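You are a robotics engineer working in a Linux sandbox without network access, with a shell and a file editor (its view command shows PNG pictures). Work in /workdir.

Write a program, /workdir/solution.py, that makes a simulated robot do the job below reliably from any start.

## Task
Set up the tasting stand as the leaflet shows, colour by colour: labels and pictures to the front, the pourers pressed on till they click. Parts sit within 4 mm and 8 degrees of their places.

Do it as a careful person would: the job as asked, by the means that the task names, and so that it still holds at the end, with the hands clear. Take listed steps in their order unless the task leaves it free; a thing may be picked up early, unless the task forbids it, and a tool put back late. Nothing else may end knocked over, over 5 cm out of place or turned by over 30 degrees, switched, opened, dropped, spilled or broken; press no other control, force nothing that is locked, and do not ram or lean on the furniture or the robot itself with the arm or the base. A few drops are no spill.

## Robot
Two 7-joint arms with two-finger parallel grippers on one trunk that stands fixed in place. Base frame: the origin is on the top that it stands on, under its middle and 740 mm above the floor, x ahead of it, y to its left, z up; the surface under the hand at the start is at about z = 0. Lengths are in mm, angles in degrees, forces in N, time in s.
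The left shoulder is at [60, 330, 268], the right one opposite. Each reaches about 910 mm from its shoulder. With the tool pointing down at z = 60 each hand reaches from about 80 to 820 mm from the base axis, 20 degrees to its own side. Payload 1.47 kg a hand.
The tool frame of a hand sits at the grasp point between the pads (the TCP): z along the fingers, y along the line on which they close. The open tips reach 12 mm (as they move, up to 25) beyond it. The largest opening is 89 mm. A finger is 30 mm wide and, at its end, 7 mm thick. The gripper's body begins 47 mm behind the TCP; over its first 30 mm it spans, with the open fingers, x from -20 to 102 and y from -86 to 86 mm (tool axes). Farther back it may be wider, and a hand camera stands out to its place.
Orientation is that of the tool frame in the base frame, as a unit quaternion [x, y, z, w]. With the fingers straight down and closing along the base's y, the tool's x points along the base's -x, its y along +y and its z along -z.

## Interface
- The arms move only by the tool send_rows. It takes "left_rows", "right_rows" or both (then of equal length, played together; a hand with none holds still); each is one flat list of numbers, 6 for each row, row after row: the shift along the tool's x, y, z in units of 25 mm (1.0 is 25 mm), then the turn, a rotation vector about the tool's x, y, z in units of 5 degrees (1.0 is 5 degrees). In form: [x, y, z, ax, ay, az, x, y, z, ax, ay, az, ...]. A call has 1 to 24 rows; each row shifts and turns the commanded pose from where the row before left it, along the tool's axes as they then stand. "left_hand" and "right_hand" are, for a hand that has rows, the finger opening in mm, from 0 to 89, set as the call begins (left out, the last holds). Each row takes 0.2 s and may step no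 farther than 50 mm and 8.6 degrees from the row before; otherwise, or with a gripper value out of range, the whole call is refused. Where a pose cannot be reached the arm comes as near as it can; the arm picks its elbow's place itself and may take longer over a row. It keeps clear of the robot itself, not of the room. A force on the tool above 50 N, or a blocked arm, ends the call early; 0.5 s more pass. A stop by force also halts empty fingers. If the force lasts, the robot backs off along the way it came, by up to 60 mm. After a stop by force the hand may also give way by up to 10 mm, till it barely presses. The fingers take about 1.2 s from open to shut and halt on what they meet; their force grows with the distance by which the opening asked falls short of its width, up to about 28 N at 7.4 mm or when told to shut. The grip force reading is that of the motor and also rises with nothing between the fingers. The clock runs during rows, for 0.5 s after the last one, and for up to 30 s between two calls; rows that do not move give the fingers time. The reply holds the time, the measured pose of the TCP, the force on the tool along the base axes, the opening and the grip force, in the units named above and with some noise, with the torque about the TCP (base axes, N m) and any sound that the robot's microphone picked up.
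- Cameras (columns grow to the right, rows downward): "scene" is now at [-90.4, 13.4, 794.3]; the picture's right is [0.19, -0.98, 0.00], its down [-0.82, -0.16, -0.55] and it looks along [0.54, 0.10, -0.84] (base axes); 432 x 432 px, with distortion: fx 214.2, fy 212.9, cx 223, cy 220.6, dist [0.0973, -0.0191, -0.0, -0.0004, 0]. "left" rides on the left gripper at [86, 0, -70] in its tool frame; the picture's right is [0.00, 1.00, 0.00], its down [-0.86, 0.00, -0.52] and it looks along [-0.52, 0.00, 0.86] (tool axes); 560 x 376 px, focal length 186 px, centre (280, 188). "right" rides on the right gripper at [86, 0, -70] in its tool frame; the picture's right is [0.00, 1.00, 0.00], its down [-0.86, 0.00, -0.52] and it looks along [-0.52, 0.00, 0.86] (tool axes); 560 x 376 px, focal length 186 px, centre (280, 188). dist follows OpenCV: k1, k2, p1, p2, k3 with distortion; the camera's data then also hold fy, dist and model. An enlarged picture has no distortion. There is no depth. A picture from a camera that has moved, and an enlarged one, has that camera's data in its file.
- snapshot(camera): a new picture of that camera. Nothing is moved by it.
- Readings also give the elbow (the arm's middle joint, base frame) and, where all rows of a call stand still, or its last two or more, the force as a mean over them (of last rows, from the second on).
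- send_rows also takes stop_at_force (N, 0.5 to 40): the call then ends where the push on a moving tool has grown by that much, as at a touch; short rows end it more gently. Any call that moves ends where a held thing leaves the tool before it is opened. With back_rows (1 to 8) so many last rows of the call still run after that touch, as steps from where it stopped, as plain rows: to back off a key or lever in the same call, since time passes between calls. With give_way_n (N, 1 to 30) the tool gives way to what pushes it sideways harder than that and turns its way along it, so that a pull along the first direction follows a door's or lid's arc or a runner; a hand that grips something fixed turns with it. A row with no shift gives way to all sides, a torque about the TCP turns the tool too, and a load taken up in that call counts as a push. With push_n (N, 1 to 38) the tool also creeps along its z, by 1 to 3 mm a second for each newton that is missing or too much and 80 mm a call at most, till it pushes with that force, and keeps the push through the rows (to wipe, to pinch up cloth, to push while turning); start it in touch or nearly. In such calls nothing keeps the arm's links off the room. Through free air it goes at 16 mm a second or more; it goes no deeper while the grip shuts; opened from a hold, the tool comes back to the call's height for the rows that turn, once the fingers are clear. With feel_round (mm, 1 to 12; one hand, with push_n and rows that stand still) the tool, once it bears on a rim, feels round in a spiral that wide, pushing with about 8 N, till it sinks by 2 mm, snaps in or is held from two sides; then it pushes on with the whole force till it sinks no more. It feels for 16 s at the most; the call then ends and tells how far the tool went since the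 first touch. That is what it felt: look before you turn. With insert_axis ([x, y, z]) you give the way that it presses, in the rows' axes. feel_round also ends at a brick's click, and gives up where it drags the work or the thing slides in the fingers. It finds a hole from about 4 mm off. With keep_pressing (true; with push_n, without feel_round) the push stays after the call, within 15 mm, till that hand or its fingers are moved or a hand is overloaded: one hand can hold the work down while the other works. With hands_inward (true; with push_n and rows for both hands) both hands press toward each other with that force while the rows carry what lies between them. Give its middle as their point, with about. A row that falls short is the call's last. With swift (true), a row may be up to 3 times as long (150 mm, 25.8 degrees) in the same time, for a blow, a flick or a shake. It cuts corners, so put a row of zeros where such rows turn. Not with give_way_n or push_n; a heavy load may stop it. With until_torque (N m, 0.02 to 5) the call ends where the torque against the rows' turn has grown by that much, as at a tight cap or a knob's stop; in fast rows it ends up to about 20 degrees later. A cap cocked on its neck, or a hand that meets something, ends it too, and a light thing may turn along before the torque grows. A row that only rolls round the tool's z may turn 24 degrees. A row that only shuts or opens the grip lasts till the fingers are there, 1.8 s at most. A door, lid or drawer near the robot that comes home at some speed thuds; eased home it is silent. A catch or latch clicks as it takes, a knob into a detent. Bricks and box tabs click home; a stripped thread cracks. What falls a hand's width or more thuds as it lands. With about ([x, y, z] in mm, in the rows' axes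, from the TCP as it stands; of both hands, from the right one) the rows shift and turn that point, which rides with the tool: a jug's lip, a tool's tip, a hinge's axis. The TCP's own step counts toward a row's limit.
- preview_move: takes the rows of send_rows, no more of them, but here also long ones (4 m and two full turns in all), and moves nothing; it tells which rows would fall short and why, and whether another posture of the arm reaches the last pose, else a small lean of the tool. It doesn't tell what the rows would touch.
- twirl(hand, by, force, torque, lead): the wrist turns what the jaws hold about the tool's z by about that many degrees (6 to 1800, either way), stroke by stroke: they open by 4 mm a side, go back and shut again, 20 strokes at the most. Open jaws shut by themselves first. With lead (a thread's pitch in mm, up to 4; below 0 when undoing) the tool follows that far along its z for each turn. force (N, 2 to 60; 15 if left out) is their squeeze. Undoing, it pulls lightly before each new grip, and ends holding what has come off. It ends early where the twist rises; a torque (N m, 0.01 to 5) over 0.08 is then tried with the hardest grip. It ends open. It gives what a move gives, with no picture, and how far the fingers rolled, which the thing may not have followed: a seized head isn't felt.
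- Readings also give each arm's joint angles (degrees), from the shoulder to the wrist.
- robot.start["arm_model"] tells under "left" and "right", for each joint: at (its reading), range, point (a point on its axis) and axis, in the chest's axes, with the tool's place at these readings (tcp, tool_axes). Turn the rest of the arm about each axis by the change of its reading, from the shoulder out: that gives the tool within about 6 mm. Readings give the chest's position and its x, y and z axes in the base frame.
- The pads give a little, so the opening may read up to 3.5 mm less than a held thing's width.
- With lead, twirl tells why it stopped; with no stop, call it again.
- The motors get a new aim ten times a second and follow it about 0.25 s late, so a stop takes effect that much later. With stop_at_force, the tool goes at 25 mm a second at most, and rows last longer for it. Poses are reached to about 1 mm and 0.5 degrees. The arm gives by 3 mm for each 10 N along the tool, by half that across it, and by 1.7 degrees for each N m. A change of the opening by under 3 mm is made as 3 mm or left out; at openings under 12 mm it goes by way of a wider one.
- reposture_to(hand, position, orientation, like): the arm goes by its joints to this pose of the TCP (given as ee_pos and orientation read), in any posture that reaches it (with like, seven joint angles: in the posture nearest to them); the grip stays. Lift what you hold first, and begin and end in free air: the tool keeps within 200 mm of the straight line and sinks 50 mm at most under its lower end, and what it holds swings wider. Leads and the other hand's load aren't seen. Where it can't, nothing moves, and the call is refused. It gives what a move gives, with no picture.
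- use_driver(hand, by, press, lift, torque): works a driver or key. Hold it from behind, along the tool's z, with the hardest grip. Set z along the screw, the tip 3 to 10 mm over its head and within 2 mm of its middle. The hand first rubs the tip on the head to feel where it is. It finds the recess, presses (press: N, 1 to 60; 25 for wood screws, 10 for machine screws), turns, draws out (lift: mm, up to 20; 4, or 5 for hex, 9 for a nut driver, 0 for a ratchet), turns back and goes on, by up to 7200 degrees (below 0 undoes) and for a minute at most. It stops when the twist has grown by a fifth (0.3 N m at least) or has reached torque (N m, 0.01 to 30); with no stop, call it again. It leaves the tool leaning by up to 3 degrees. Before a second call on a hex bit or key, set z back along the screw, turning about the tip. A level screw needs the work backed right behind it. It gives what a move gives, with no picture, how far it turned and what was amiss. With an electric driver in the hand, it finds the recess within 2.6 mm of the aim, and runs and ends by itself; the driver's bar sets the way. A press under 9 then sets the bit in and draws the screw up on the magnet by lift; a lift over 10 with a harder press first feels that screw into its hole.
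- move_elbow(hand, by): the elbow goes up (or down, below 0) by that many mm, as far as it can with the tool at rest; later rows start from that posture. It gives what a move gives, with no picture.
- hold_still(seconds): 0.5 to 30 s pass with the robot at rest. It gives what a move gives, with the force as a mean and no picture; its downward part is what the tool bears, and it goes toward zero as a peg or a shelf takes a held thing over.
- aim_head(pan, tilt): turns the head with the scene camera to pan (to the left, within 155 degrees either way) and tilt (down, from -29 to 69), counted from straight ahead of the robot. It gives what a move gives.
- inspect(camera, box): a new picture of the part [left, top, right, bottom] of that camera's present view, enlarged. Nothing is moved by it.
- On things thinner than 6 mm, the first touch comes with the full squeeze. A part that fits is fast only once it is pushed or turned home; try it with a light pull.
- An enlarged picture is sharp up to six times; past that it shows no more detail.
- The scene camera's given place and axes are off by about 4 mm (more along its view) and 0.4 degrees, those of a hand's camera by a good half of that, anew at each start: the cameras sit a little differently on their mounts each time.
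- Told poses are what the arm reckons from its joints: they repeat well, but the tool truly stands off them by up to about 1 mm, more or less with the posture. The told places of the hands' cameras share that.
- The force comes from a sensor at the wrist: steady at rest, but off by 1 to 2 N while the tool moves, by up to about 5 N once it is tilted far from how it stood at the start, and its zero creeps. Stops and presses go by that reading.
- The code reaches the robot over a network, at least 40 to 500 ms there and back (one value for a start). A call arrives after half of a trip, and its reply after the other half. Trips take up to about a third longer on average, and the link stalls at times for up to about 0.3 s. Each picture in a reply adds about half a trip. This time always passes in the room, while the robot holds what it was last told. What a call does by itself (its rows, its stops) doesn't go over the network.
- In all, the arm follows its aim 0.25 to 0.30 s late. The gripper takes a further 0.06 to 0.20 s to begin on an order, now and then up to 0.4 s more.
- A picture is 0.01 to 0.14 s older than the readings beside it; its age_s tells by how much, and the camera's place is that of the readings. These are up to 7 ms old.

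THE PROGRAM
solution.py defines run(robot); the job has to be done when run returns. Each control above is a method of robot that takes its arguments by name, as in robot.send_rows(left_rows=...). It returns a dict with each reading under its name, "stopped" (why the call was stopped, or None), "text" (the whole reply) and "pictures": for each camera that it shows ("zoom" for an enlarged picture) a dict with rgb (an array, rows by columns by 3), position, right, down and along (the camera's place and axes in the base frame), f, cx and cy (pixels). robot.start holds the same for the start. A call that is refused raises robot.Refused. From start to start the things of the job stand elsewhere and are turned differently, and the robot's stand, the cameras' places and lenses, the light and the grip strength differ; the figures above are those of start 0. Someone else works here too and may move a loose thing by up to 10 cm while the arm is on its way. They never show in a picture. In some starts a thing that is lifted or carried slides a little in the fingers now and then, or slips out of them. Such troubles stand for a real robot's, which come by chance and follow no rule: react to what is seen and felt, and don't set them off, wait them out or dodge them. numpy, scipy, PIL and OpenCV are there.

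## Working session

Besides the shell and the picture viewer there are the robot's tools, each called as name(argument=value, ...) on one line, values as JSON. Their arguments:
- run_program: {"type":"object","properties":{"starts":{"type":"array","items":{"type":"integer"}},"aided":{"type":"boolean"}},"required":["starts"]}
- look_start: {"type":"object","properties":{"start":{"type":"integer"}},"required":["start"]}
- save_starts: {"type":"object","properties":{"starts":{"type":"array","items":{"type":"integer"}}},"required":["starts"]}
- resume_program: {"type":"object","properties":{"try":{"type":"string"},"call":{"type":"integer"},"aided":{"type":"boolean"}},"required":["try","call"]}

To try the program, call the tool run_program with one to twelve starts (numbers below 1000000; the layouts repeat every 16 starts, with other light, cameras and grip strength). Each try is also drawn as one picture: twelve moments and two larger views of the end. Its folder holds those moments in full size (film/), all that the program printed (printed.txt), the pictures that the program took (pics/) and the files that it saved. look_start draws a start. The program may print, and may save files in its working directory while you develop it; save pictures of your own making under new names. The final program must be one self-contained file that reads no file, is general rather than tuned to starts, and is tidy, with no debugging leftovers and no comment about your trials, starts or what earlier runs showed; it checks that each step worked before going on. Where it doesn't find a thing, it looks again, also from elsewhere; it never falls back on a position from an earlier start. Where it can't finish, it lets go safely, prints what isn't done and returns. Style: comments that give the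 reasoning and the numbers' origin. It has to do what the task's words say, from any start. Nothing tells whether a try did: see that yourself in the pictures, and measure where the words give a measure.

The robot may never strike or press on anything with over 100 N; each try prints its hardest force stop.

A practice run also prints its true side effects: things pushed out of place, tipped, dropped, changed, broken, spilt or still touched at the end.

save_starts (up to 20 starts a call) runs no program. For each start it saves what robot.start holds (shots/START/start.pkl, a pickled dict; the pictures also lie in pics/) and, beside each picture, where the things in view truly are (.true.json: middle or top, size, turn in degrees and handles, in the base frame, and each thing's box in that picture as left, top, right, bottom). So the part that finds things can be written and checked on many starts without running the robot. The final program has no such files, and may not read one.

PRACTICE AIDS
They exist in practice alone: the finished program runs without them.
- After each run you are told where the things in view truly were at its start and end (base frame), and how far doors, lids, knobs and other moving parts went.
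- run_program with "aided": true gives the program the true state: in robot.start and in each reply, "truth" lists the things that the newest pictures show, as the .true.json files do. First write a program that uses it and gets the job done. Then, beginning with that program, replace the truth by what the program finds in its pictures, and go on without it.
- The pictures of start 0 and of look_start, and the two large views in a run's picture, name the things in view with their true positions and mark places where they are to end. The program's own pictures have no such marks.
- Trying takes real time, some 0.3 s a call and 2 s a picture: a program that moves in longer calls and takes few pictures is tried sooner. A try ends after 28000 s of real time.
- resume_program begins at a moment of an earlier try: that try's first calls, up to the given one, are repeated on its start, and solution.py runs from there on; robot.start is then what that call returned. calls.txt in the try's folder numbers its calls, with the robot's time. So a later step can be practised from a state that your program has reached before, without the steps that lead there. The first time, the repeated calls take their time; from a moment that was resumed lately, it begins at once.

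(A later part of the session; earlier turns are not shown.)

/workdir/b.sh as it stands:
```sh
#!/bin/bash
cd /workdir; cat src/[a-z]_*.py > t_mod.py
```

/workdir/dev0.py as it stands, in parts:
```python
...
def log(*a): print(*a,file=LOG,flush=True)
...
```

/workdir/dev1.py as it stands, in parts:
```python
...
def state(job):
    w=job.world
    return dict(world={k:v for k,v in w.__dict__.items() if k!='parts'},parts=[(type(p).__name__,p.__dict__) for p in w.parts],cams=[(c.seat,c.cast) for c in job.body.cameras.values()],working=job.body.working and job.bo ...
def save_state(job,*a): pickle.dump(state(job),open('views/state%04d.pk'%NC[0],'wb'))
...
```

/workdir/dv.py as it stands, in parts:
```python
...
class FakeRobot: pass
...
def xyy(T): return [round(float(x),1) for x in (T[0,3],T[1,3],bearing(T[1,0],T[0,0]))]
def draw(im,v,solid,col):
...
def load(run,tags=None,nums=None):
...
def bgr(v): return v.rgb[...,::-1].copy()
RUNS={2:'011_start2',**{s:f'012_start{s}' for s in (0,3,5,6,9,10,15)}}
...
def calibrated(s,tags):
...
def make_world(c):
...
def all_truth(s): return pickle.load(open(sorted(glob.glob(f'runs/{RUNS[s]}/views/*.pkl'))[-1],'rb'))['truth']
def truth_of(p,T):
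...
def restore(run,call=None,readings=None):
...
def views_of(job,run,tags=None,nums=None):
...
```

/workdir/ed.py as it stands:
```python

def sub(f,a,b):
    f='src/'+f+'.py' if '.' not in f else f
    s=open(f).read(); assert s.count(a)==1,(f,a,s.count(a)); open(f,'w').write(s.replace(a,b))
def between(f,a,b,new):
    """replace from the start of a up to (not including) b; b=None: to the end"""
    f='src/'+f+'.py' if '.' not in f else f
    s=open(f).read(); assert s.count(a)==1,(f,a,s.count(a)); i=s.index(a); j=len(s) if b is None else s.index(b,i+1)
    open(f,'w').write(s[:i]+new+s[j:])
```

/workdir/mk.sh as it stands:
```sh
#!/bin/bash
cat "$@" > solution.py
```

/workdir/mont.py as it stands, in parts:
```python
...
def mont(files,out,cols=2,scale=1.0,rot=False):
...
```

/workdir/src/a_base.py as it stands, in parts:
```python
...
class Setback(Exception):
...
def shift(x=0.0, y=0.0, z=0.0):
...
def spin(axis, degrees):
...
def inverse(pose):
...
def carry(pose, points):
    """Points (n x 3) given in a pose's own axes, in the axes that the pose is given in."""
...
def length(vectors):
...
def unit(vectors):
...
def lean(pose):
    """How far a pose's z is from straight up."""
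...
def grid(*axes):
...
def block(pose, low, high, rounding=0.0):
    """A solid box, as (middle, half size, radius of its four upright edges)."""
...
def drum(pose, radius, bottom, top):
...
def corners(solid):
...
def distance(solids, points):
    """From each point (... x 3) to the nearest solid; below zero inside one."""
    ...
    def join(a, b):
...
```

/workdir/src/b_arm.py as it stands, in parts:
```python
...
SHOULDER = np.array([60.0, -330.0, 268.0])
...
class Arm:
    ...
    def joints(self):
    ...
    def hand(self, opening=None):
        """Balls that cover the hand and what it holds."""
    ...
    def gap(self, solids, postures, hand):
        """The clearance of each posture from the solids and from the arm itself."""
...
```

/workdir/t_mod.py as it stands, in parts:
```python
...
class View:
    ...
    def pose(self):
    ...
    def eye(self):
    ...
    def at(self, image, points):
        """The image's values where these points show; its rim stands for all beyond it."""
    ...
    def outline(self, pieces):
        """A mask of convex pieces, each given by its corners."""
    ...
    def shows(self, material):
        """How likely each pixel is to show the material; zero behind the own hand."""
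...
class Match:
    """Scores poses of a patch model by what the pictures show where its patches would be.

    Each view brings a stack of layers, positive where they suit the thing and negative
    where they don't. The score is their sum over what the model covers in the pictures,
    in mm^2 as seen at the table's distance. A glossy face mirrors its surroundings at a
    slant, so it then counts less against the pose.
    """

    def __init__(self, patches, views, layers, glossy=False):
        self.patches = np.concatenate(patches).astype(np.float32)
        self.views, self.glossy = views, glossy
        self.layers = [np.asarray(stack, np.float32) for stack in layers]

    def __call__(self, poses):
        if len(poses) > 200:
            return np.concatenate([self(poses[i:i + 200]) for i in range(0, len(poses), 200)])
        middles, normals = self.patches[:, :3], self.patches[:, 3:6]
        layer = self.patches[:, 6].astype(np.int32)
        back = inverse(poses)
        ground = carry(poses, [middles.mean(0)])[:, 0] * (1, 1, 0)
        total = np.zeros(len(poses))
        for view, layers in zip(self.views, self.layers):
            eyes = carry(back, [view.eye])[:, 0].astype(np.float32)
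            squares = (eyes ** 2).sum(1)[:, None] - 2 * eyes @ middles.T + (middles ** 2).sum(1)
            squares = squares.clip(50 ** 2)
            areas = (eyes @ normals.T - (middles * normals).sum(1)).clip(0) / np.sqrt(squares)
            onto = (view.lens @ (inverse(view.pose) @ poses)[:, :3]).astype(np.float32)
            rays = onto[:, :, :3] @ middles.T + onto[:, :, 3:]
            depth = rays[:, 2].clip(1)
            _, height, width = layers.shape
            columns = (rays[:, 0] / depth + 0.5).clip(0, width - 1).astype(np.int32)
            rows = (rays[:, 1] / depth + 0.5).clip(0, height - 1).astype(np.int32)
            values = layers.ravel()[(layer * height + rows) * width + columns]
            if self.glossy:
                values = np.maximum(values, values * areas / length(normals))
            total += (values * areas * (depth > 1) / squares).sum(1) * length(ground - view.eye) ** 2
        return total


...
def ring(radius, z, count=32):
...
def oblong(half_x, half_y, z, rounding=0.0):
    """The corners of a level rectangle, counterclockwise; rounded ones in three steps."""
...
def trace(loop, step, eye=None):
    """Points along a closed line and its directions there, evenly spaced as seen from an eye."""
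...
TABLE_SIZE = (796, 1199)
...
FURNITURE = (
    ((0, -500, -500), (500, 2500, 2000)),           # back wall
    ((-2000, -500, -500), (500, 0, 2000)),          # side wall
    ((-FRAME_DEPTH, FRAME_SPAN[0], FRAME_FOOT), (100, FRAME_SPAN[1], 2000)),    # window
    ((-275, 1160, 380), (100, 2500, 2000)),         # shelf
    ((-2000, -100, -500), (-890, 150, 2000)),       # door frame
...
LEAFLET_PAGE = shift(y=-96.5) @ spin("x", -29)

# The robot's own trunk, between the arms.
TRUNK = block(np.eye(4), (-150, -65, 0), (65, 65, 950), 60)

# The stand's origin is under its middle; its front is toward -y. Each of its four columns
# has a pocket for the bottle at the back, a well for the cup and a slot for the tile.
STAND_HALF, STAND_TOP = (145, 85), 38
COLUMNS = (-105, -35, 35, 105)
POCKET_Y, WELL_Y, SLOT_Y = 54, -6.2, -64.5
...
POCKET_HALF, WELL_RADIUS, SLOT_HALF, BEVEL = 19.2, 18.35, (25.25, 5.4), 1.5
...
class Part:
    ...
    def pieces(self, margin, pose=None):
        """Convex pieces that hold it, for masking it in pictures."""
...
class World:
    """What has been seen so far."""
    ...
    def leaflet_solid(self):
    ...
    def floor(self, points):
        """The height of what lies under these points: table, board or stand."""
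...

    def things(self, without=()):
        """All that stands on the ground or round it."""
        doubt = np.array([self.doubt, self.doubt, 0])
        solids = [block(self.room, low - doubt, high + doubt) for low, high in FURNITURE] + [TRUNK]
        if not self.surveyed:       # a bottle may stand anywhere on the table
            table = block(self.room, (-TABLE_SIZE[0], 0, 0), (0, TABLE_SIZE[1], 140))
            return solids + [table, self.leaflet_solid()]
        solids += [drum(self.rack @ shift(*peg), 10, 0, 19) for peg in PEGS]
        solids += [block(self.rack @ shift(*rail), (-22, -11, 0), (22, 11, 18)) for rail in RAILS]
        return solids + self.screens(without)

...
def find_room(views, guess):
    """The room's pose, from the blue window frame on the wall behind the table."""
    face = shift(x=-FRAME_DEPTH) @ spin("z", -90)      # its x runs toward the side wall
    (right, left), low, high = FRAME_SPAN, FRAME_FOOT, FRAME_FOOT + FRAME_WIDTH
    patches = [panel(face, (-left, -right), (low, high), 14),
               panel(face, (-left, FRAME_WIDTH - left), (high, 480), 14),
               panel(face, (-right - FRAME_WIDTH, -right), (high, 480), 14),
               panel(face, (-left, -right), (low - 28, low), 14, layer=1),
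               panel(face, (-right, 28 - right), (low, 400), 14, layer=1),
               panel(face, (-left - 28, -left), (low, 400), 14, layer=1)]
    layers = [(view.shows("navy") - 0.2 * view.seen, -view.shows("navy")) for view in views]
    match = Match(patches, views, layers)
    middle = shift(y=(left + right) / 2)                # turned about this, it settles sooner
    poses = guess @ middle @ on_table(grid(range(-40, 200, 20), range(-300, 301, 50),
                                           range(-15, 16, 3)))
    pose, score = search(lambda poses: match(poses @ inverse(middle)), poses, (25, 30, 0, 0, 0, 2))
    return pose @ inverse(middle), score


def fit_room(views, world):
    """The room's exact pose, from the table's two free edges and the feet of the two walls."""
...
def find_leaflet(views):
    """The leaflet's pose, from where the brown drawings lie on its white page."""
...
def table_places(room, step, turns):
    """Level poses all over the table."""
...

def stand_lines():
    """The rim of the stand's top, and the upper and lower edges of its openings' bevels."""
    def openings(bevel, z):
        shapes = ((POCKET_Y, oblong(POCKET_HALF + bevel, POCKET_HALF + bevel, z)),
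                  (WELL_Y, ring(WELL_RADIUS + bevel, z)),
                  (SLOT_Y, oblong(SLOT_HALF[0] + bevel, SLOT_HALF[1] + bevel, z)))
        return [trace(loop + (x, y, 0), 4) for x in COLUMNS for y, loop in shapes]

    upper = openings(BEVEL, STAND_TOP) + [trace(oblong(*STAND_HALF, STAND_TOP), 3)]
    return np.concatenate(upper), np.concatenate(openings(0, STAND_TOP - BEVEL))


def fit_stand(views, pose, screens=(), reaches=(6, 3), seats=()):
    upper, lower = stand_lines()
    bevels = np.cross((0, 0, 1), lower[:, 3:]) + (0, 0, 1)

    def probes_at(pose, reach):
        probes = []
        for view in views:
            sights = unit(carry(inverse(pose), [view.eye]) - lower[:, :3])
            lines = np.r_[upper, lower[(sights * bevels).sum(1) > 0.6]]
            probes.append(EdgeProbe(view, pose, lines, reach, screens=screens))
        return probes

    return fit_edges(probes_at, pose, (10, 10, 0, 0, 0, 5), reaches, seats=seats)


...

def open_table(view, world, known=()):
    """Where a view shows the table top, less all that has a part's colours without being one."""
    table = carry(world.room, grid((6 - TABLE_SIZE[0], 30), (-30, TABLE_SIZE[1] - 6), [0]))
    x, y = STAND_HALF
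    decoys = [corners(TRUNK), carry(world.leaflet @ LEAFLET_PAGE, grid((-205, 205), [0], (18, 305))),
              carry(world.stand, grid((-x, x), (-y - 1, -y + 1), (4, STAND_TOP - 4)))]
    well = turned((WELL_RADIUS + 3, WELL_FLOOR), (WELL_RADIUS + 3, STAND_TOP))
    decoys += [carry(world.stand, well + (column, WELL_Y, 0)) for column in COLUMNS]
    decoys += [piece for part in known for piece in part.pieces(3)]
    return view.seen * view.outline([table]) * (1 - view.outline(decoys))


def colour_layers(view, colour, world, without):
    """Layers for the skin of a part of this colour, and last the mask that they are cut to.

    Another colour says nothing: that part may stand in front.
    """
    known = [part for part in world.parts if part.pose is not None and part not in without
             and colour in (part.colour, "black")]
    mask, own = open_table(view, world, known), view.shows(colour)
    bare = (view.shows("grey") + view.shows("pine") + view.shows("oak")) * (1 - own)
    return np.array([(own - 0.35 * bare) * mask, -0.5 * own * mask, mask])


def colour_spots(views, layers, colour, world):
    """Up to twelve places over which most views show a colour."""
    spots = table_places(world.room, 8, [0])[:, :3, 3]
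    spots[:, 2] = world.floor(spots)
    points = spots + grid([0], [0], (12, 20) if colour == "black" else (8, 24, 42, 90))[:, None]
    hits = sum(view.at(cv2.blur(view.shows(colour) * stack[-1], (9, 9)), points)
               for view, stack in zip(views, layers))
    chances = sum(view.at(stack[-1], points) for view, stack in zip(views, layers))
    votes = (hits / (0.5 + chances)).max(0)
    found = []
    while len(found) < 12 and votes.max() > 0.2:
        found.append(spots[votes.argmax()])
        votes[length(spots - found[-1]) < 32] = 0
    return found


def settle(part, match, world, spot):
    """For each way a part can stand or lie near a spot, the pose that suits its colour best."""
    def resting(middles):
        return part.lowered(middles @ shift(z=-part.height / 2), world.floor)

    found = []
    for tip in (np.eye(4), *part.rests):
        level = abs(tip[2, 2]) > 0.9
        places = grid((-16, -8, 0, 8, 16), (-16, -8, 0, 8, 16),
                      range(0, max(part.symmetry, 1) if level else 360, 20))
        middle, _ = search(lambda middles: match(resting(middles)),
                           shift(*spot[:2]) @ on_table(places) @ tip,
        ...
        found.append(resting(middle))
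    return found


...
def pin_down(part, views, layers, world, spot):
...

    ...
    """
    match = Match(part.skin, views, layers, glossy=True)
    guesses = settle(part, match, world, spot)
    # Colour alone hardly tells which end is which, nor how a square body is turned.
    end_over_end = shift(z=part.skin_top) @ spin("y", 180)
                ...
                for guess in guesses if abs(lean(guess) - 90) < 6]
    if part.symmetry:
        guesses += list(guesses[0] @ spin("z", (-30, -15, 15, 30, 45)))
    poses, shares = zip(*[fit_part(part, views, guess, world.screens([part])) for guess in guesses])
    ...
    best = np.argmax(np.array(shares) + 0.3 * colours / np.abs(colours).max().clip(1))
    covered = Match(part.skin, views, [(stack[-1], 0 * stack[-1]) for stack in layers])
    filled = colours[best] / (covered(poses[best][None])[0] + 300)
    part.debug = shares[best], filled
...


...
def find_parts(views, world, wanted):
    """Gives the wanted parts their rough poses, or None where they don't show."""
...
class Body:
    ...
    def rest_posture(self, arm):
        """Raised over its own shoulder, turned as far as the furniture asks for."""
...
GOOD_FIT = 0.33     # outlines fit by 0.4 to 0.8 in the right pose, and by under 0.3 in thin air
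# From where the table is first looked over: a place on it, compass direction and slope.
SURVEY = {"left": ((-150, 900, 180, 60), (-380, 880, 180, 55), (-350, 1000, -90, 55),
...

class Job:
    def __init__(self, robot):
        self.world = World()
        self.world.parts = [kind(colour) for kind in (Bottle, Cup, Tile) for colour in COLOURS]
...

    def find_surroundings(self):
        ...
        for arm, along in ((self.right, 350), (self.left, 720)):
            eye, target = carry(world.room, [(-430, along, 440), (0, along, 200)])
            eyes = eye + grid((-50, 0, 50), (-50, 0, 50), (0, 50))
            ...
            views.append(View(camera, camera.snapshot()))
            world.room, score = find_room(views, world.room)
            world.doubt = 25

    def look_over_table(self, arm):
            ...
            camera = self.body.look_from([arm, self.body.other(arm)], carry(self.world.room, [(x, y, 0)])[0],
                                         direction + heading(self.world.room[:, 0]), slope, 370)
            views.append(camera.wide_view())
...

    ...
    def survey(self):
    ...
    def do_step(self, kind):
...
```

View /workdir/v/a.png

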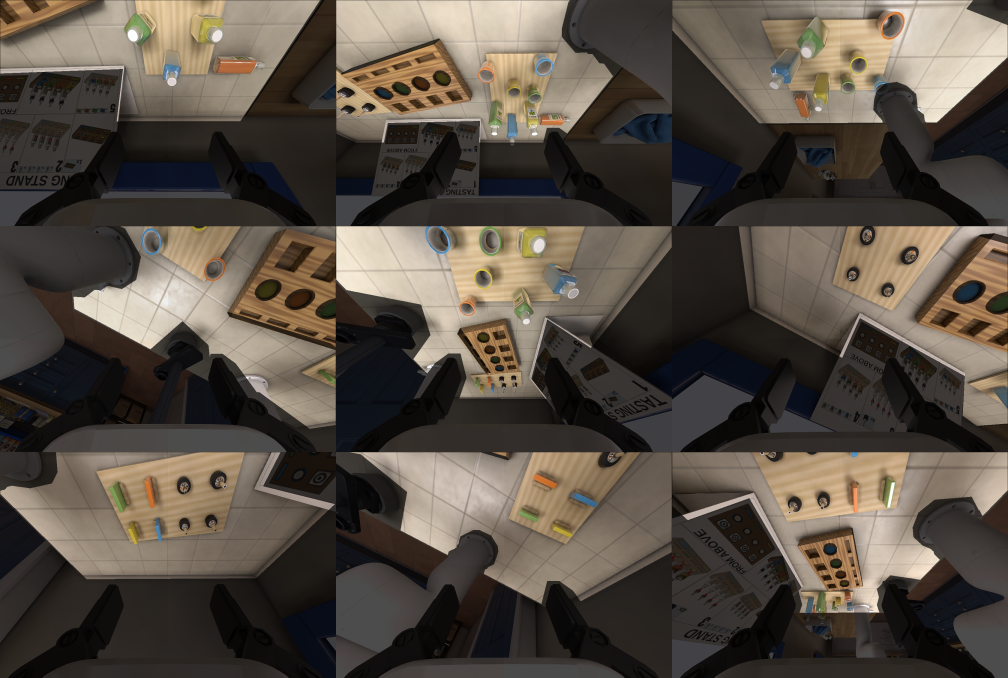

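```bash
cd /workdir && python3 - <<'EOF'
from ed import *
between('e_find','def open_table','def colour_layers','''def open_table(view, world, known=()):
    """Where a view shows the table top, less all that has a part's colours without being one."""
    table = carry(world.room, grid((6 - TABLE_SIZE[0], 30), (-30, TABLE_SIZE[1] - 6), [0]))
    x, y = STAND_HALF
    decoys = [corners(TRUNK), carry(world.leaflet @ LEAFLET_PAGE, grid((-205, 205), [0], (18, 305))),
              carry(world.stand, grid((-x, x), (-y - 1, -y + 1), (4, STAND_TOP - 4)))]
    decoys += [carry(world.stand, loop) for loop in stand_openings(3, STAND_TOP)]
    decoys += [piece for part in known for piece in part.pieces(3)]
    return view.seen * view.outline([table]) * (1 - view.outline(decoys))


''')
between('e_find','def stand_lines','    bevels =','''def stand_openings(bevel, z):
    shapes = ((POCKET_Y, oblong(POCKET_HALF + bevel, POCKET_HALF + bevel, z)),
              (WELL_Y, ring(WELL_RADIUS + bevel, z)),
              (SLOT_Y, oblong(SLOT_HALF[0] + bevel, SLOT_HALF[1] + bevel, z)))
    return [loop + (x, y, 0) for x in COLUMNS for y, loop in shapes]


def fit_stand(views, pose, screens=(), reaches=(6, 3), seats=()):
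    """Fits the rim of the stand's top, and the upper and lower edges of its openings' bevels."""
    upper = stand_openings(BEVEL, STAND_TOP) + [oblong(*STAND_HALF, STAND_TOP)]
    upper = np.concatenate([trace(loop, 4) for loop in upper])
    lower = np.concatenate([trace(loop, 4) for loop in stand_openings(0, STAND_TOP - BEVEL)])
''')
between('e_find','def colour_spots','def settle','''def colour_spots(views, layers, colour, world):
    """Up to twelve places over which several views show a colour."""
    spots = table_places(world.room, 8, [0])[:, :3, 3]
    spots[:, 2] = world.floor(spots)
    points = spots + grid([0], [0], (10, 18) if colour == "black" else (8, 24, 42, 90))[:, None]
    steep = [(4 * unit(view.eye - spots)[:, 2] - 1.6).clip(0, 1) for view in views]
    hits = np.array([weight * view.at(cv2.blur(view.shows(colour) * stack[-1], (11, 11)), points)
                     for view, stack, weight in zip(views, layers, steep)])
    chances = sum(weight * view.at(stack[-1], points)
                  for view, stack, weight in zip(views, layers, steep))
    votes = ((hits.sum(0) - hits.max(0)) / (chances - 0.5).clip(1)).max(0)
    if colour == "black":       # a shadow is long or wide, a pourer isn't
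        votes -= 1.7 * cv2.blur(votes.reshape(-1, round(TABLE_SIZE[1] / 8)), (9, 9)).ravel()
    votes[distance(world.fixtures() + FEET, spots) < 10] = 0
    found = []
    while len(found) < 12 and votes.max() > 0.12:
        found.append(spots[votes.argmax()])
        votes[length(spots - found[-1]) < 36] = 0
    return found


''')
sub('d_world','''TRUNK = block(np.eye(4), (-150, -65, 0), (65, 65, 950), 60)
''','''TRUNK = block(np.eye(4), (-150, -65, 0), (65, 65, 950), 60)
FEET = [drum(shift(SHOULDER[0], side * SHOULDER[1]), 60, 0, 300) for side in (1, -1)]
''')
sub('d_world',"# The robot's own trunk, between the arms.","# The robot's own trunk, and the feet of its arms.")
between('d_world','    def things(self','        solids += [drum(self.rack','''    def fixtures(self):
        doubt = np.array([self.doubt, self.doubt, 0])
        return [TRUNK, self.leaflet_solid()] + [block(self.room, low - doubt, high + doubt)
                                                for low, high in FURNITURE]

    def things(self, without=()):
        """All that stands on the ground or round it."""
        solids = self.fixtures()
        if not self.surveyed:       # a bottle may stand anywhere on the table
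            return solids + [block(self.room, (-TABLE_SIZE[0], 0, 0), (0, TABLE_SIZE[1], 140))]
''')
sub('e_find','''    # Colour alone hardly tells''','''    guesses = [guess for guess, score in zip(guesses, match(np.array(guesses))) if score > 0]
    if not guesses:
        part.debug = 0, 0
        return np.eye(4), 0.0
    # Colour alone hardly tells''')
sub('e_find','    if part.symmetry:\n','    if part.symmetry and lean(guesses[0]) < 1:\n')
between('h_job','# From where the table','\n\nclass Job','''PRINTED = 0.047     # print_on gives 0.056 and more for a label, 0.036 at most for a plain face
# From where the table is first looked over: a place on it, compass direction and slope.
SURVEY = {"left": ((-480, 900, 180, 66), (-250, 880, -90, 75), (-550, 880, -90, 75),
                   (-560, 940, 90, 75), (-330, 940, 90, 75)),
          "right": ((-400, 300, -90, 75), (-480, 400, 180, 66), (-250, 380, 90, 75),
                    (-550, 380, 90, 75))}
''')
sub('h_job','slope, 370)','slope, 430)')
EOF
cat > t2.py <<'EOF'
from dv import *
import sys
def cases(args):
    for a in args:
        if '_' in a:
            job=restore(a); V=views_of(job,a,['look_over_table'],range(20)); w=job.world; T=pickle.load(open(f'runs/{a}/views/019.pkl','rb'))['truth']
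        else:
            V,c=calibrated(int(a),['survey']); w=make_world(c); w.room=c['room2']; T=all_truth(int(a))
        yield a,V,w,T
for a,V,w,T in cases(sys.argv[1:]):
    t=time.time(); find_parts(V,w,w.parts); o=[]
    for p in w.parts:
        n=p.colour[0]+p.kind[0]
        if p.pose is None: o.append(n+':NONE!!'); continue
        tr=truth_of(p,T); e=length(p.middle-tr['centre']) if tr else 999
        bad=e>6 or abs(lean(p.pose)-tr['tilt'])>10
        o.append('%s%d/%d'%(n,p.debug[1]*100,p.debug[2]*100)+(' !!(%d mm, %d vs %d)'%(e,lean(p.pose),tr['tilt'] if tr else -1) if bad else ''))
    print(a,'%.0fs'%(time.time()-t),' '.join(o),flush=True)
EOF
./b.sh; export OMP_NUM_THREADS=1 OPENBLAS_NUM_THREADS=1; python3 t2.py 013_start1 0 2 3 & python3 t2.py 5 6 9 10 15; wait
```

```text
013_start1 58s yb68/56 ob66/47 gb63/48 bb68/49 yc72/62 oc74/47 gc73/33 bc72/50 yt83/83 ot73/67 gt47/43 bt79/72 bp79/60 bp76/71 bp72/71 bp71/58
5 62s yb74/62 ob75/62 gb70/52 bb73/83 yc74/52 oc84/73 gc79/45 bc90/93 yt77/80 ot44/31 gt72/65 bt68/67 bp78/68 bp76/65 bp74/62 bp70/74 !!(2 mm, 102 vs 90)
0 47s yb68/78 !!(6 mm, 90 vs 90) ob72/55 gb70/45 bb73/85 yc70/44 oc71/41 gc76/45 bc75/47 yt82/82 ot69/67 gt88/78 bt76/71 bp78/67 bp78/62 bp78/69 !!(70 mm, 0 vs 0) bp76/66
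6 49s yb71/59 ob76/63 gb67/43 bb66/46 yc72/57 oc69/56 gc71/41 bc88/89 yt83/78 ot57/48 gt65/59 bt69/67 bp81/71 bp78/75 bp72/63 bp72/59
2 57s yb71/54 ob66/45 gb80/95 bb70/42 yc71/56 oc63/41 gc73/37 bc92/94 yt81/82 ot56/64 gt67/63 bt75/74 bp75/67 bp73/65 bp72/67 bp62/69 !!(23 mm, 96 vs 107)
9 57s yb54/37 !!(30 mm, 95 vs 90) ob83/60 gb58/26 bb74/83 yc67/57 oc78/75 gc74/39 bc72/44 yt80/81 ot53/46 gt74/69 bt67/65 bp78/77 bp68/57 !!(70 mm, 0 vs 0) bp68/59 bp67/57
3 52s yb68/59 ob51/29 gb66/35 bb85/91 yc71/55 oc73/56 gc74/44 bc71/43 yt75/75 ot34/16 gt67/57 bt71/64 bp76/78 bp73/61 !!(70 mm, 0 vs 0) bp69/63 bp68/65
10 50s yb72/63 ob64/31 gb83/95 bb78/58 yc85/76 oc63/21 gc73/40 bc70/44 yt88/69 ot56/60 gt69/69 bt69/68 bp70/71 bp70/60 bp68/65 bp67/72
15 42s yb70/71 ob72/47 gb82/93 bb81/91 yc73/50 oc66/32 gc78/42 bc76/61 yt85/78 ot56/46 gt79/73 bt71/69 bp75/64 bp73/66 !!(70 mm, 0 vs 0) bp72/71 bp71/66
```

```bash
cd /workdir && cat > e3.py <<'EOF'
def run(robot):
    job=Job(robot); job.find_surroundings(); job.survey()
    log([(str(p),p.pose is not None and np.round(p.debug,2).tolist()) for p in job.world.parts])
    for kind in (Bottle,Pourer,Cup,Tile): job.do_step(kind)
    print(job.body.link.readings['clock'],time.process_time())
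EOF
python3 - <<'EOF'
from ed import *
sub('dev1.py',"return dict(world=","return dict(readings={k:v for k,v in job.body.link.readings.items() if k not in('pictures','arm_model','truth')},world=")
EOF
./mk.sh t_mod.py dev0.py dev1.py e3.py
```

```text
(no output)
```

run_program(starts=[1,3], aided=true)

```text
start 1: the program crashed; ended at 39 s after 22 calls; force stops 6, the hardest at 83 N; side effects: none; picture: runs/014_start1/film.png
truly, at the start (base frame, mm): tasting stand middle [323.0, -92.0, 19.0], turned -63.0 degrees; yellow sample bottle middle [327.0, 279.0, 72.0], turned -77.0 degrees; yellow liqueur cup middle [253.0, 199.0, 34.0], turned 174.0 degrees; yellow picture tile middle [304.0, -455.0, 30.0], turned -69.0 degrees; orange sample bottle middle [383.0, 416.0, 18.0], turned 102.0 degrees; orange liqueur cup middle [219.0, 117.0, 34.0], turned -98.0 degrees; orange picture tile middle [338.0, -346.0, 30.0], turned -69.0 degrees; green sample bottle middle [354.0, 164.0, 72.0], turned -126.0 degrees; green liqueur cup middle [259.0, 263.0, 34.0], turned -77.0 degrees; green picture tile middle [272.0, -370.0, 30.0], turned -69.0 degrees; blue sample bottle middle [410.0, 235.0, 72.0], turned -177.0 degrees; blue liqueur cup middle [169.0, 245.0, 34.0], turned -167.0 degrees; blue picture tile middle [369.0, -430.0, 30.0], turned -69.0 degrees; black pourer middle [469.0, -296.0, 36.0], turned -69.0 degrees; black pourer middle [500.0, -380.0, 36.0], turned -69.0 degrees; black pourer middle [403.0, -321.0, 36.0], turned -69.0 degrees
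truly, at the end (base frame, mm): tasting stand middle [323.0, -92.0, 19.0], turned -63.0 degrees; yellow sample bottle middle [327.0, 279.0, 72.0], turned -77.0 degrees; yellow liqueur cup middle [253.0, 199.0, 34.0], turned 174.0 degrees; yellow picture tile middle [304.0, -455.0, 30.0], turned -69.0 degrees; orange sample bottle middle [383.0, 416.0, 18.0], turned 102.0 degrees; orange liqueur cup middle [219.0, 117.0, 34.0], turned -98.0 degrees; orange picture tile middle [338.0, -346.0, 30.0], turned -69.0 degrees; green sample bottle middle [354.0, 164.0, 72.0], turned -126.0 degrees; green liqueur cup middle [259.0, 263.0, 34.0], turned -77.0 degrees; green picture tile middle [272.0, -370.0, 30.0], turned -69.0 degrees; blue sample bottle middle [410.0, 235.0, 72.0], turned -177.0 degrees; blue liqueur cup middle [169.0, 245.0, 34.0], turned -167.0 degrees; blue picture tile middle [369.0, -430.0, 30.0], turned -69.0 degrees; black pourer middle [469.0, -296.0, 36.0], turned -69.0 degrees; black pourer middle [500.0, -380.0, 36.0], turned -69.0 degrees; black pourer middle [403.0, -321.0, 36.0], turned -69.0 degrees
the left arm was stopped: stopped (left hand): the force on the tool passed its limit at 83 N (the readings are from after the stop); the commanded pose is now the measured one
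the left arm was stopped: stopped (left hand): the force on the tool passed its limit at 68 N (the readings are from after the stop); the commanded pose is now the measured one
the left arm was stopped: stopped (left hand): the force on the tool passed its limit at 76 N (the readings are from after the stop); the commanded pose is now the measured one
the left arm was stopped: stopped (left hand): the force on the tool passed its limit at 53 N (the readings are from after the stop); the commanded pose is now the measured one
the left arm was stopped: stopped (left hand): the force on the tool passed its limit at 66 N (the readings are from after the stop); the commanded pose is now the measured one
the right arm was stopped: stopped (right hand): the force on the tool passed its limit at 50 N (the readings are from after the stop); the commanded pose is now the measured one
Traceback (most recent call last):
  File "solution.py", line 1952, in run
    job=Job(robot); job.find_surroundings(); job.survey()
                                             ~~~~~~~~~~^^
  File "solution.py", line 1932, in g
    try: r=f(self,*a,**k)
           ~^^^^^^^^^^^^^
  File "solution.py", line 1646, in survey
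    views = self.look_over_table(self.left) + self.look_over_table(self.right)
            ~~~~~~~~~~~~~~~~~~~~^^^^^^^^^^^
  File "solution.py", line 1932, in g
    try: r=f(self,*a,**k)
           ~^^^^^^^^^^^^^
  File "solution.py", line 1629, in look_over_table
    camera = self.body.look_from([arm, self.body.other(arm)], carry(self.world.room, [(x, y, 0)])[0],
  File "solution.py", line 1587, in look_from
    return self.aim(arms, target, eyes, prices)
           ~~~~~~~~^^^^^^^^^^^^^^^^^^^^^^^^^^^^
  File "solution.py", line 1574, in aim
    raise Setback("no camera can be brought to look there")
<run_path>.Setback: no camera can be brought to look there

start 3: the program crashed; ended at 6 s after 4 calls; force stops 0; side effects: none; picture: runs/014_start3/film.png
truly, at the start (base frame, mm): tasting stand middle [336.0, 45.0, 19.0], turned -78.0 degrees; yellow sample bottle middle [356.0, 526.0, 18.0], turned 175.0 degrees; yellow liqueur cup middle [362.0, 361.0, 34.0], turned -147.0 degrees; yellow picture tile middle [216.0, -267.0, 30.0], turned -108.0 degrees; orange sample bottle middle [563.0, 417.0, 72.0], turned 33.0 degrees; orange liqueur cup middle [241.0, 337.0, 18.0], turned 85.0 degrees; orange picture tile middle [311.0, -203.0, 30.0], turned -108.0 degrees; green sample bottle middle [468.0, 304.0, 72.0], turned -91.0 degrees; green liqueur cup middle [396.0, 431.0, 34.0], turned -88.0 degrees; green picture tile middle [245.0, -181.0, 30.0], turned -108.0 degrees; blue sample bottle middle [665.0, 271.0, 18.0], turned 169.0 degrees; blue liqueur cup middle [342.0, 263.0, 34.0], turned 11.0 degrees; blue picture tile middle [283.0, -289.0, 30.0], turned -108.0 degrees; black pourer middle [444.0, -248.0, 36.0], turned -108.0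 degrees; black pourer middle [415.0, -333.0, 36.0], turned -108.0 degrees; black pourer middle [398.0, -238.0, 23.0], turned 45.0 degrees
truly, at the end (base frame, mm): tasting stand middle [336.0, 45.0, 19.0], turned -78.0 degrees; yellow sample bottle middle [356.0, 526.0, 18.0], turned 175.0 degrees; yellow liqueur cup middle [362.0, 361.0, 34.0], turned -147.0 degrees; yellow picture tile middle [216.0, -267.0, 30.0], turned -108.0 degrees; orange sample bottle middle [563.0, 417.0, 72.0], turned 33.0 degrees; orange liqueur cup middle [241.0, 337.0, 18.0], turned 85.0 degrees; orange picture tile middle [311.0, -203.0, 30.0], turned -108.0 degrees; green sample bottle middle [468.0, 304.0, 72.0], turned -91.0 degrees; green liqueur cup middle [396.0, 431.0, 34.0], turned -88.0 degrees; green picture tile middle [245.0, -181.0, 30.0], turned -108.0 degrees; blue sample bottle middle [665.0, 271.0, 18.0], turned 169.0 degrees; blue liqueur cup middle [342.0, 263.0, 34.0], turned 11.0 degrees; blue picture tile middle [283.0, -289.0, 30.0], turned -108.0 degrees; black pourer middle [444.0, -248.0, 36.0], turned -108.0 degrees; black pourer middle [415.0, -333.0, 36.0], turned -108.0 degrees; black pourer middle [398.0, -238.0, 23.0], turned 45.0 degrees
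the right arm has no clear way
the right arm has no clear way
the right arm has no clear way
Traceback (most recent call last):
  File "solution.py", line 1952, in run
    job=Job(robot); job.find_surroundings(); job.survey()
                    ~~~~~~~~~~~~~~~~~~~~~^^
  File "solution.py", line 1932, in g
    try: r=f(self,*a,**k)
           ~^^^^^^^^^^^^^
  File "solution.py", line 1621, in find_surroundings
    camera = body.aim([arm], target, eyes, length(eyes - eye) / 100)
  File "solution.py", line 1574, in aim
    raise Setback("no camera can be brought to look there")
<run_path>.Setback: no camera can be brought to look there
```

```bash
cd /workdir && cut -c1-130 runs/014_start1/log.txt | grep -v view; cut -c1-130 runs/014_start3/log.txt; head -9 runs/013_start3/log.txt | cut -c1-130; ls runs/014_start1/film; python3 - <<'EOF'
from dv import *
V=load('014_start1'); job=restore('013_start1'); w=job.world; ims=[]
lf,sc=find_leaflet(V[:2]); r=lf@spin('z',90)@shift(103,-575); print(xyy(r),xyy(w.room))
for n in (3,4): r,sc=find_room(V[:n],r); print(xyy(r),sc)
for v in V[2:]:
    im=bgr(v)
    for s in w.fixtures(): draw(im,v,s,(255,0,255))
    ims.append(cv2.resize(im,(560,376)))
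ims+=[cv2.resize(cv2.imread(f),(560,420)) for f in sorted(glob.glob('runs/014_start1/film/*'))[7:9]]
mont(ims,'v/a.png',3,0.9)
EOF
```

```text
1 2.3 reposture_to left [312.1, 28.3, 929.6] F [1.5, -0.1, -1.7] w 88.7 0.0 [48, -8, 2, 42, 1, 65, -90] dq 2 
2 4.2 reposture_to right [453.1, -337.2, 449.3] F [0.2, -0.1, 0.1] w 88.7 0.2 [-17, -45, 6, 135, 28, 52, 143] dq 1 
4 7.0 reposture_to right [381.8, -340.9, 218.2] F [0.5, 0.2, 0.0] w 88.7 0.1 [-27, -34, 23, 147, 13, 62, 115] dq 0 
5 10.1 reposture_to right [447.9, -399.1, 929.6] F [0.1, -0.1, -0.2] w 88.7 0.1 [-14, -8, 2, 42, 2, 65, 89] dq 4 
6 13.0 reposture_to left [470.5, 149.2, 448.6] F [0.3, -0.4, -0.5] w 88.7 0.2 [20, -33, 9, 129, -19, 45, -145] dq 1 
8 20.4 reposture_to left [388.0, 419.6, 330.2] F [0.4, -0.1, 0.1] w 88.7 0.0 [-6, -37, -5, 136, -7, 70, 128] dq 1 
14 26.3 reposture_to left [522.6, 372.8, 353.9] F [-3.5, -0.4, 0.0] w 88.7 0.0 [-5, -14, 2, 116, -6, 64, 35] dq 77 stopped (left h
15 27.9 reposture_to left [524.3, 380.2, 349.6] F [0.0, -0.7, -0.5] w 88.7 0.1 [-5, -17, 0, 120, -4, 58, 28] dq 103 stopped (left 
16 29.5 reposture_to left [534.4, 376.0, 348.4] F [-0.4, -1.4, -0.8] w 88.7 0.1 [-3, -19, -1, 125, -3, 49, 16] dq 48 stopped (left
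REFUSED reposture_to was refused: it found no way there; nothing moved
17 31.4 reposture_to left [548.9, 383.0, 398.3] F [-1.2, -0.1, 3.1] w 88.7 0.4 [-4, -20, -1, 122, -4, 47, 16] dq 38 stopped (left 
18 33.1 reposture_to left [565.1, 387.9, 477.8] F [-0.8, -0.2, 2.3] w 88.7 0.1 [-4, -21, -1, 115, -4, 46, 17] dq 73 stopped (left 
19 35.7 reposture_to left [448.1, 398.5, 928.9] F [1.6, -0.4, -0.5] w 88.7 0.1 [-6, -8, -3, 42, -2, 65, 17] dq 4 
20 37.5 reposture_to right [686.5, -118.8, 663.0] F [-4.5, -3.3, 2.7] w 89.8 0.1 [20, 17, 2, 49, -10, 60, 95] dq 2 
21 38.8 reposture_to right [685.8, -95.0, 651.6] F [-5.0, 0.4, -2.3] w 88.1 0.0 [21, 17, 2, 50, -10, 59, 95] dq 33 stopped (right 
SETBACK in look_over_table no camera can be brought to look there
SETBACK in survey no camera can be brought to look there
view 1 find_surroundings 
view 2 find_surroundings 
1 1.8 reposture_to left [552.8, 135.5, 527.1] F [0.4, -0.2, -0.2] w 88.8 0.0 [18, -5, 5, 83, -3, 74, -114] dq 1 
2 3.8 reposture_to left [446.3, 399.3, 930.6] F [-0.2, -0.2, 0.2] w 88.8 0.0 [-6, -8, -3, 41, -1, 65, -90] dq 4 
3 6.0 reposture_to right [445.2, -201.3, 475.8] F [-0.3, 0.3, -0.2] w 88.8 0.1 [-38, -53, 37, 121, 27, 65, 145] dq 0 
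view 3 find_surroundings 
SETBACK in find_surroundings no camera can be brought to look there
view 1 find_surroundings 
view 2 find_surroundings 
1 2.6 reposture_to left [553.0, 133.6, 524.3] F [-0.1, 0.0, 0.4] w 88.8 0.0 [18, -5, 5, 83, -3, 74, -114] dq 1 
2 4.3 reposture_to left [447.9, 397.6, 928.0] F [0.4, -0.5, -0.4] w 88.8 0.0 [-8, -8, -1, 42, 0, 65, -90] dq 2 
3 6.6 reposture_to right [444.9, -201.1, 475.7] F [0.1, 0.0, 0.2] w 88.8 0.1 [-38, -53, 37, 122, 27, 65, 145] dq 0 
view 3 find_surroundings 
5 11.2 reposture_to right [488.0, 31.2, 557.3] F [0.1, -0.2, 0.6] w 88.8 0.1 [-39, -21, 74, 86, -11, 62, 102] dq 1 
6 13.8 reposture_to right [469.5, 128.1, 787.3] F [0.0, -0.1, 0.2] w 88.8 0.0 [40, 16, 8, 36, 10, 59, 77] dq 1 
7 16.2 reposture_to right [253.2, 197.1, 795.5] F [0.2, 0.0, 0.0] w 88.8 0.0 [59, 8, 14, 43, -4, 64, 91] dq 14 
00_0s.png
01_7s.png
02_7s.png
03_13s.png
04_20s.png
05_20s.png
06_26s.png
07_26s.png
08_31s.png
09_38s.png
10_38s.png
11_39s.png
[852.8, -590.9, 15.2] [836.2, -581.7, 13.3]
[764.7, -581.6, -2.0] 53253.94881106757
[707.6, -570.9, -16.7] 49081.75977687119
```

View /workdir/v/a.png

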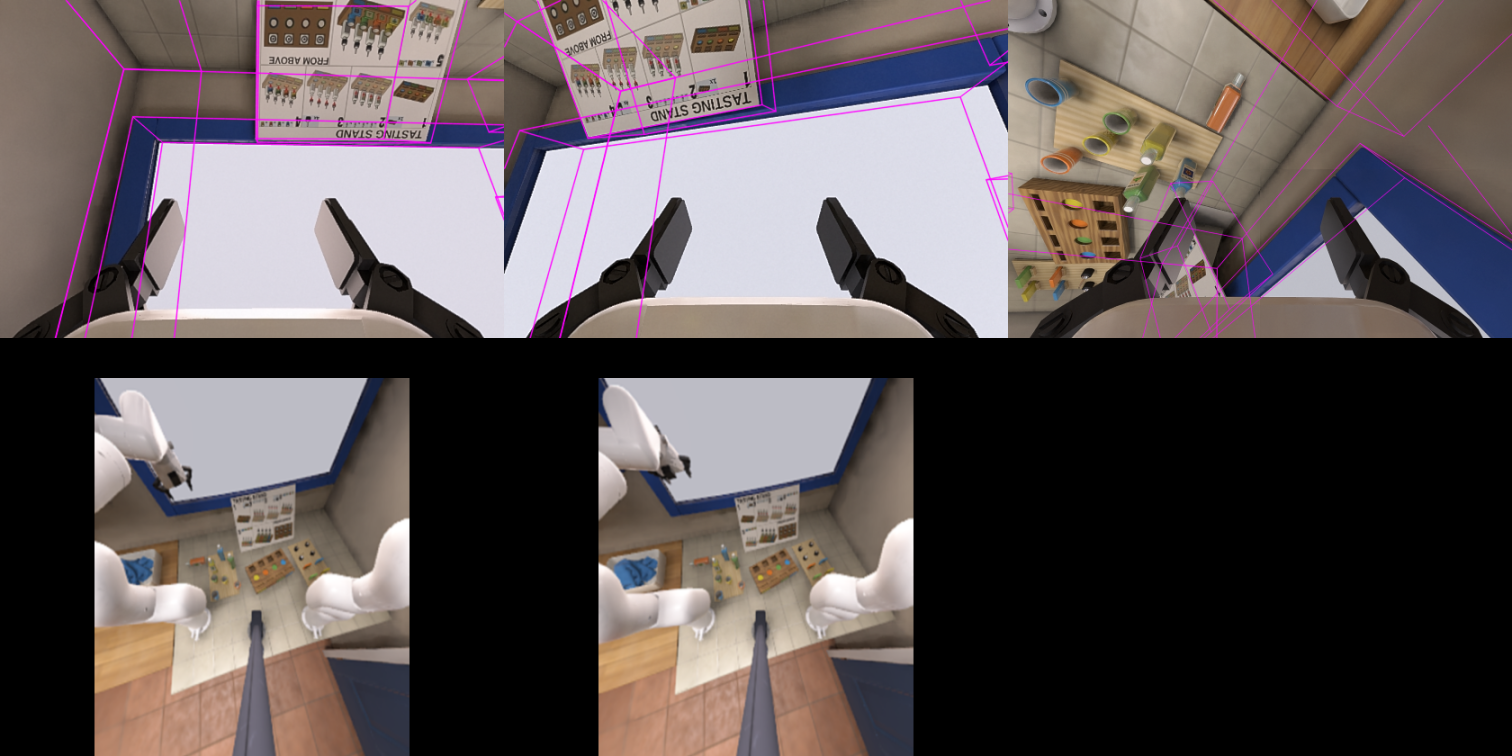

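```bash
cd /workdir && python3 - <<'EOF'
from ed import *
sub('c_view','''    where they don't. The score is their sum over what the model covers in the pictures,
    in mm^2 as seen at the table's distance. A glossy face mirrors its surroundings at a
    slant, so it then counts less against the pose.
''','''    where they don't. The score is their sum over the area (mm^2) turned to the cameras.

    For a loose part that area is taken as it covers the table behind it, so that standing
    and lying compare fairly. And as its glossy faces mirror the table at a slant, they then
    count less against a pose.
''')
sub('c_view','layers, glossy=False','layers, loose=False')
sub('c_view','self.views, self.glossy = views, glossy','self.views, self.loose = views, loose')
between('c_view','            if self.glossy:','        return total','''            if self.loose:
                values = np.maximum(values, values * areas / length(normals))
                areas *= length(ground - view.eye)[:, None] ** 2 / squares
            total += (values * areas * (depth > 1)).sum(1)
''')
sub('e_find','glossy=True','loose=True')
sub('e_find','for stack in layers])\n    filled','for stack in layers], loose=True)\n    filled')
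sub('e_find','''grid(range(-40, 200, 20), range(-300, 301, 50),
                                           range(-15, 16, 3)))''','''grid(range(-45, 61, 15), range(-120, 121, 30),
                                           range(-8, 9, 2)))''')
sub('e_find','(25, 30, 0, 0, 0, 2))','(15, 20, 0, 0, 0, 1.5))')
sub('h_job','''[(-430, along, 440), (0, along, 200)]''','''[(-450, along, 440), (-100, along, 100)]''')
sub('h_job','''            world.room, score = find_room(views, world.room)
            world.doubt = 25
''','''            world.room, score = find_room(views, world.room)
            world.room, world.doubt = fit_room(views, world)[0], 20
''')
EOF
./b.sh; python3 - <<'EOF'
from dv import *
cal=pickle.load(open('cal.pkl','rb'))
for run,true in [(r,restore('013_start1').world.room) for r in('013_start1','014_start1')]+[(RUNS[s],cal[s]['room2']) for s in RUNS]+[('014_start3',cal[3]['room2'])]:
    V=load(run,nums=range(5)); w=World(); w.leaflet,sc=find_leaflet(V[:2]); w.room=w.leaflet@spin('z',90)@shift(103,-575)
    M=shift(-300,600); e=lambda:xyy(inverse(true@M)@w.room@M); o=[e()]
    for n in (3,4):
        w.room,sc=find_room(V[:n],w.room); o+=['|',int(sc/1000),e()]; w.room,f=fit_room(V[:n],w); o+=[e(),'%.2f'%f]
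    print(run[4:],*o)
EOF
```

```text
start1 [-3.7, -21.2, 0.9] | 26 [9.5, 0.5, -1.7] [2.0, -0.7, 0.1] 0.74 | 44 [3.8, -15.1, -0.2] [1.5, -0.8, 0.1] 0.77
start1 [-6.0, -20.7, 0.9] | 27 [7.8, 1.0, -1.9] [1.7, -0.7, 0.1] 0.76 | 42 [4.3, -12.3, -0.2] [1.8, -0.7, 0.1] 0.77
start2 [-5.9, -3.3, 3.6] | 25 [13.2, 1.4, -0.9] [4.4, 3.2, 0.3] 0.70 | 44 [6.2, -5.0, 0.3] [5.4, 3.0, 0.6] 0.65
start0 [0.8, 31.3, -1.2] | 17 [11.9, 16.6, -2.4] [1.8, -3.0, -1.5] 0.72 | 28 [13.3, 41.3, -2.2] [-0.9, 5.4, -0.6] 0.62
start3 [-5.1, 27.0, 1.0] | 21 [17.3, 1.0, -1.5] [8.1, -5.2, -1.1] 0.62 | 41 [10.4, 10.4, -0.1] [-2.1, -3.3, 0.2] 0.71
start5 [-2.8, 16.4, -1.6] | 31 [14.7, 9.7, -1.8] [6.8, -2.5, -1.7] 0.64 | 43 [6.8, 1.6, -0.7] [-2.9, -1.2, -0.4] 0.68
start6 [0.4, -39.5, 2.1] | 13 [14.4, 12.2, -2.2] [3.5, -1.2, -1.5] 0.74 | 34 [-1.7, 3.7, -0.2] [-8.1, -1.7, -0.2] 0.73
start9 [4.0, -29.3, -1.1] | 22 [38.2, 26.0, -5.3] [48.1, 0.6, -5.4] 0.53 | 36 [-3.0, 6.5, -0.8] [-3.1, -5.8, -0.0] 0.76
start10 [-3.4, -1.2, 2.3] | 22 [16.6, 11.9, -2.2] [7.3, -7.1, -1.6] 0.50 | 45 [14.9, -8.8, 1.2] [9.9, 4.2, 1.1] 0.59
start15 [2.7, 6.1, 2.3] | 20 [23.7, -9.3, -1.4] [26.6, -1.4, -0.7] 0.68 | 34 [2.7, -16.5, 0.6] [10.2, -5.6, 1.0] 0.71
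start3 [-3.3, 26.7, -0.0] | 32 [7.9, -8.4, 0.2] [-1.1, -4.3, 0.2] 0.65 | 32 [8.0, -8.3, 0.2] [-1.1, -4.4, 0.2] 0.65
```

```bash
cd /workdir && python3 - <<'EOF'
from dv import *
cal=pickle.load(open('cal.pkl','rb'))
for s in RUNS: print(s,carry(inverse(cal[s]['room2']),[SHOULDER,SHOULDER*(1,-1,1)])[:,:2].round().tolist(),xyy(cal[s]['room2'])[2])
V=load('014_start3'); r=FakeRobot(); r.start=V[-1].arm.link.readings; job=Job(r); w=job.world; w.leaflet=cal[3]['leaflet']; w.room=cal[3]['room2']
for d in (0,10,25,45,60):
    w.doubt=d; a=job.right; P=grid(range(-10, 91, 20), (-8, 8), [0], [42], [0], [65], [90])
    print(d,a.gap(w.solids(),a.joints[None],a.hand()).round(),a.gap(w.solids(),P,a.hand()).round(),job.body.rest_posture(a))
ims=[]
for s,n in ((3,None),(6,None),(9,None),(10,None)):
    V,c=calibrated(s,None); P=carry(c['room2'],[(-890,140,100)])
    V=[v for v in V if v.at(v.seen,P)[0]>0 and v.number>2]
    for v in V[:2]:
        im=bgr(v); draw(im,v,block(c['room2'],(-1100,-100,-500),(-890,150,500)),(255,0,255)); ims.append(cv2.resize(im,(784,526)))
mont(ims[:4],'v/a.png',2)
EOF
```

```text
2 [[-728.0, 535.0], [-368.0, 1088.0]] 33.0
0 [[-666.0, 165.0], [-689.0, 825.0]] -2.0
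3 [[-652.0, 220.0], [-698.0, 878.0]] -4.0
5 [[-656.0, 188.0], [-673.0, 848.0]] -1.5
6 [[-630.0, 186.0], [-568.0, 843.0]] 5.4
9 [[-589.0, 211.0], [-715.0, 858.0]] -11.1
10 [[-720.0, 530.0], [-390.0, 1102.0]] 30.0
15 [[-673.0, 178.0], [-653.0, 837.0]] 1.7
0 [27.] [ 75.  23. 103.  36. 115. 115. 131. 137.  42.  52. -32. -57.] [-10.  -8.   0.  42.   0.  65.  90.]
10 [27.] [ 65.  13.  93.  26. 105. 105. 121. 137.  42.  52. -32. -57.] [-10.  -8.   0.  42.   0.  65.  90.]
25 [27.] [ 50.  -2.  78.  11.  90.  90. 106. 134.  42.  52. -32. -57.] [-10.  -8.   0.  42.   0.  65.  90.]
45 [27.] [ 30. -22.  58.  -9.  70.  70.  82. 106.  42.  52. -32. -57.] [10. -8.  0. 42.  0. 65. 90.]
60 [27.] [ 15. -37.  43. -24.  55.  55.  63.  86.  42.  52. -32. -57.] [10. -8.  0. 42.  0. 65. 90.]Traceback (most recent call last):
  File "<stdin>", line 14, in <module>
  File "/workdir/mont.py", line 6, in mont
    H=max(i.shape[0] for i in ims);W=max(i.shape[1] for i in ims)
ValueError: max() iterable argument is empty
```

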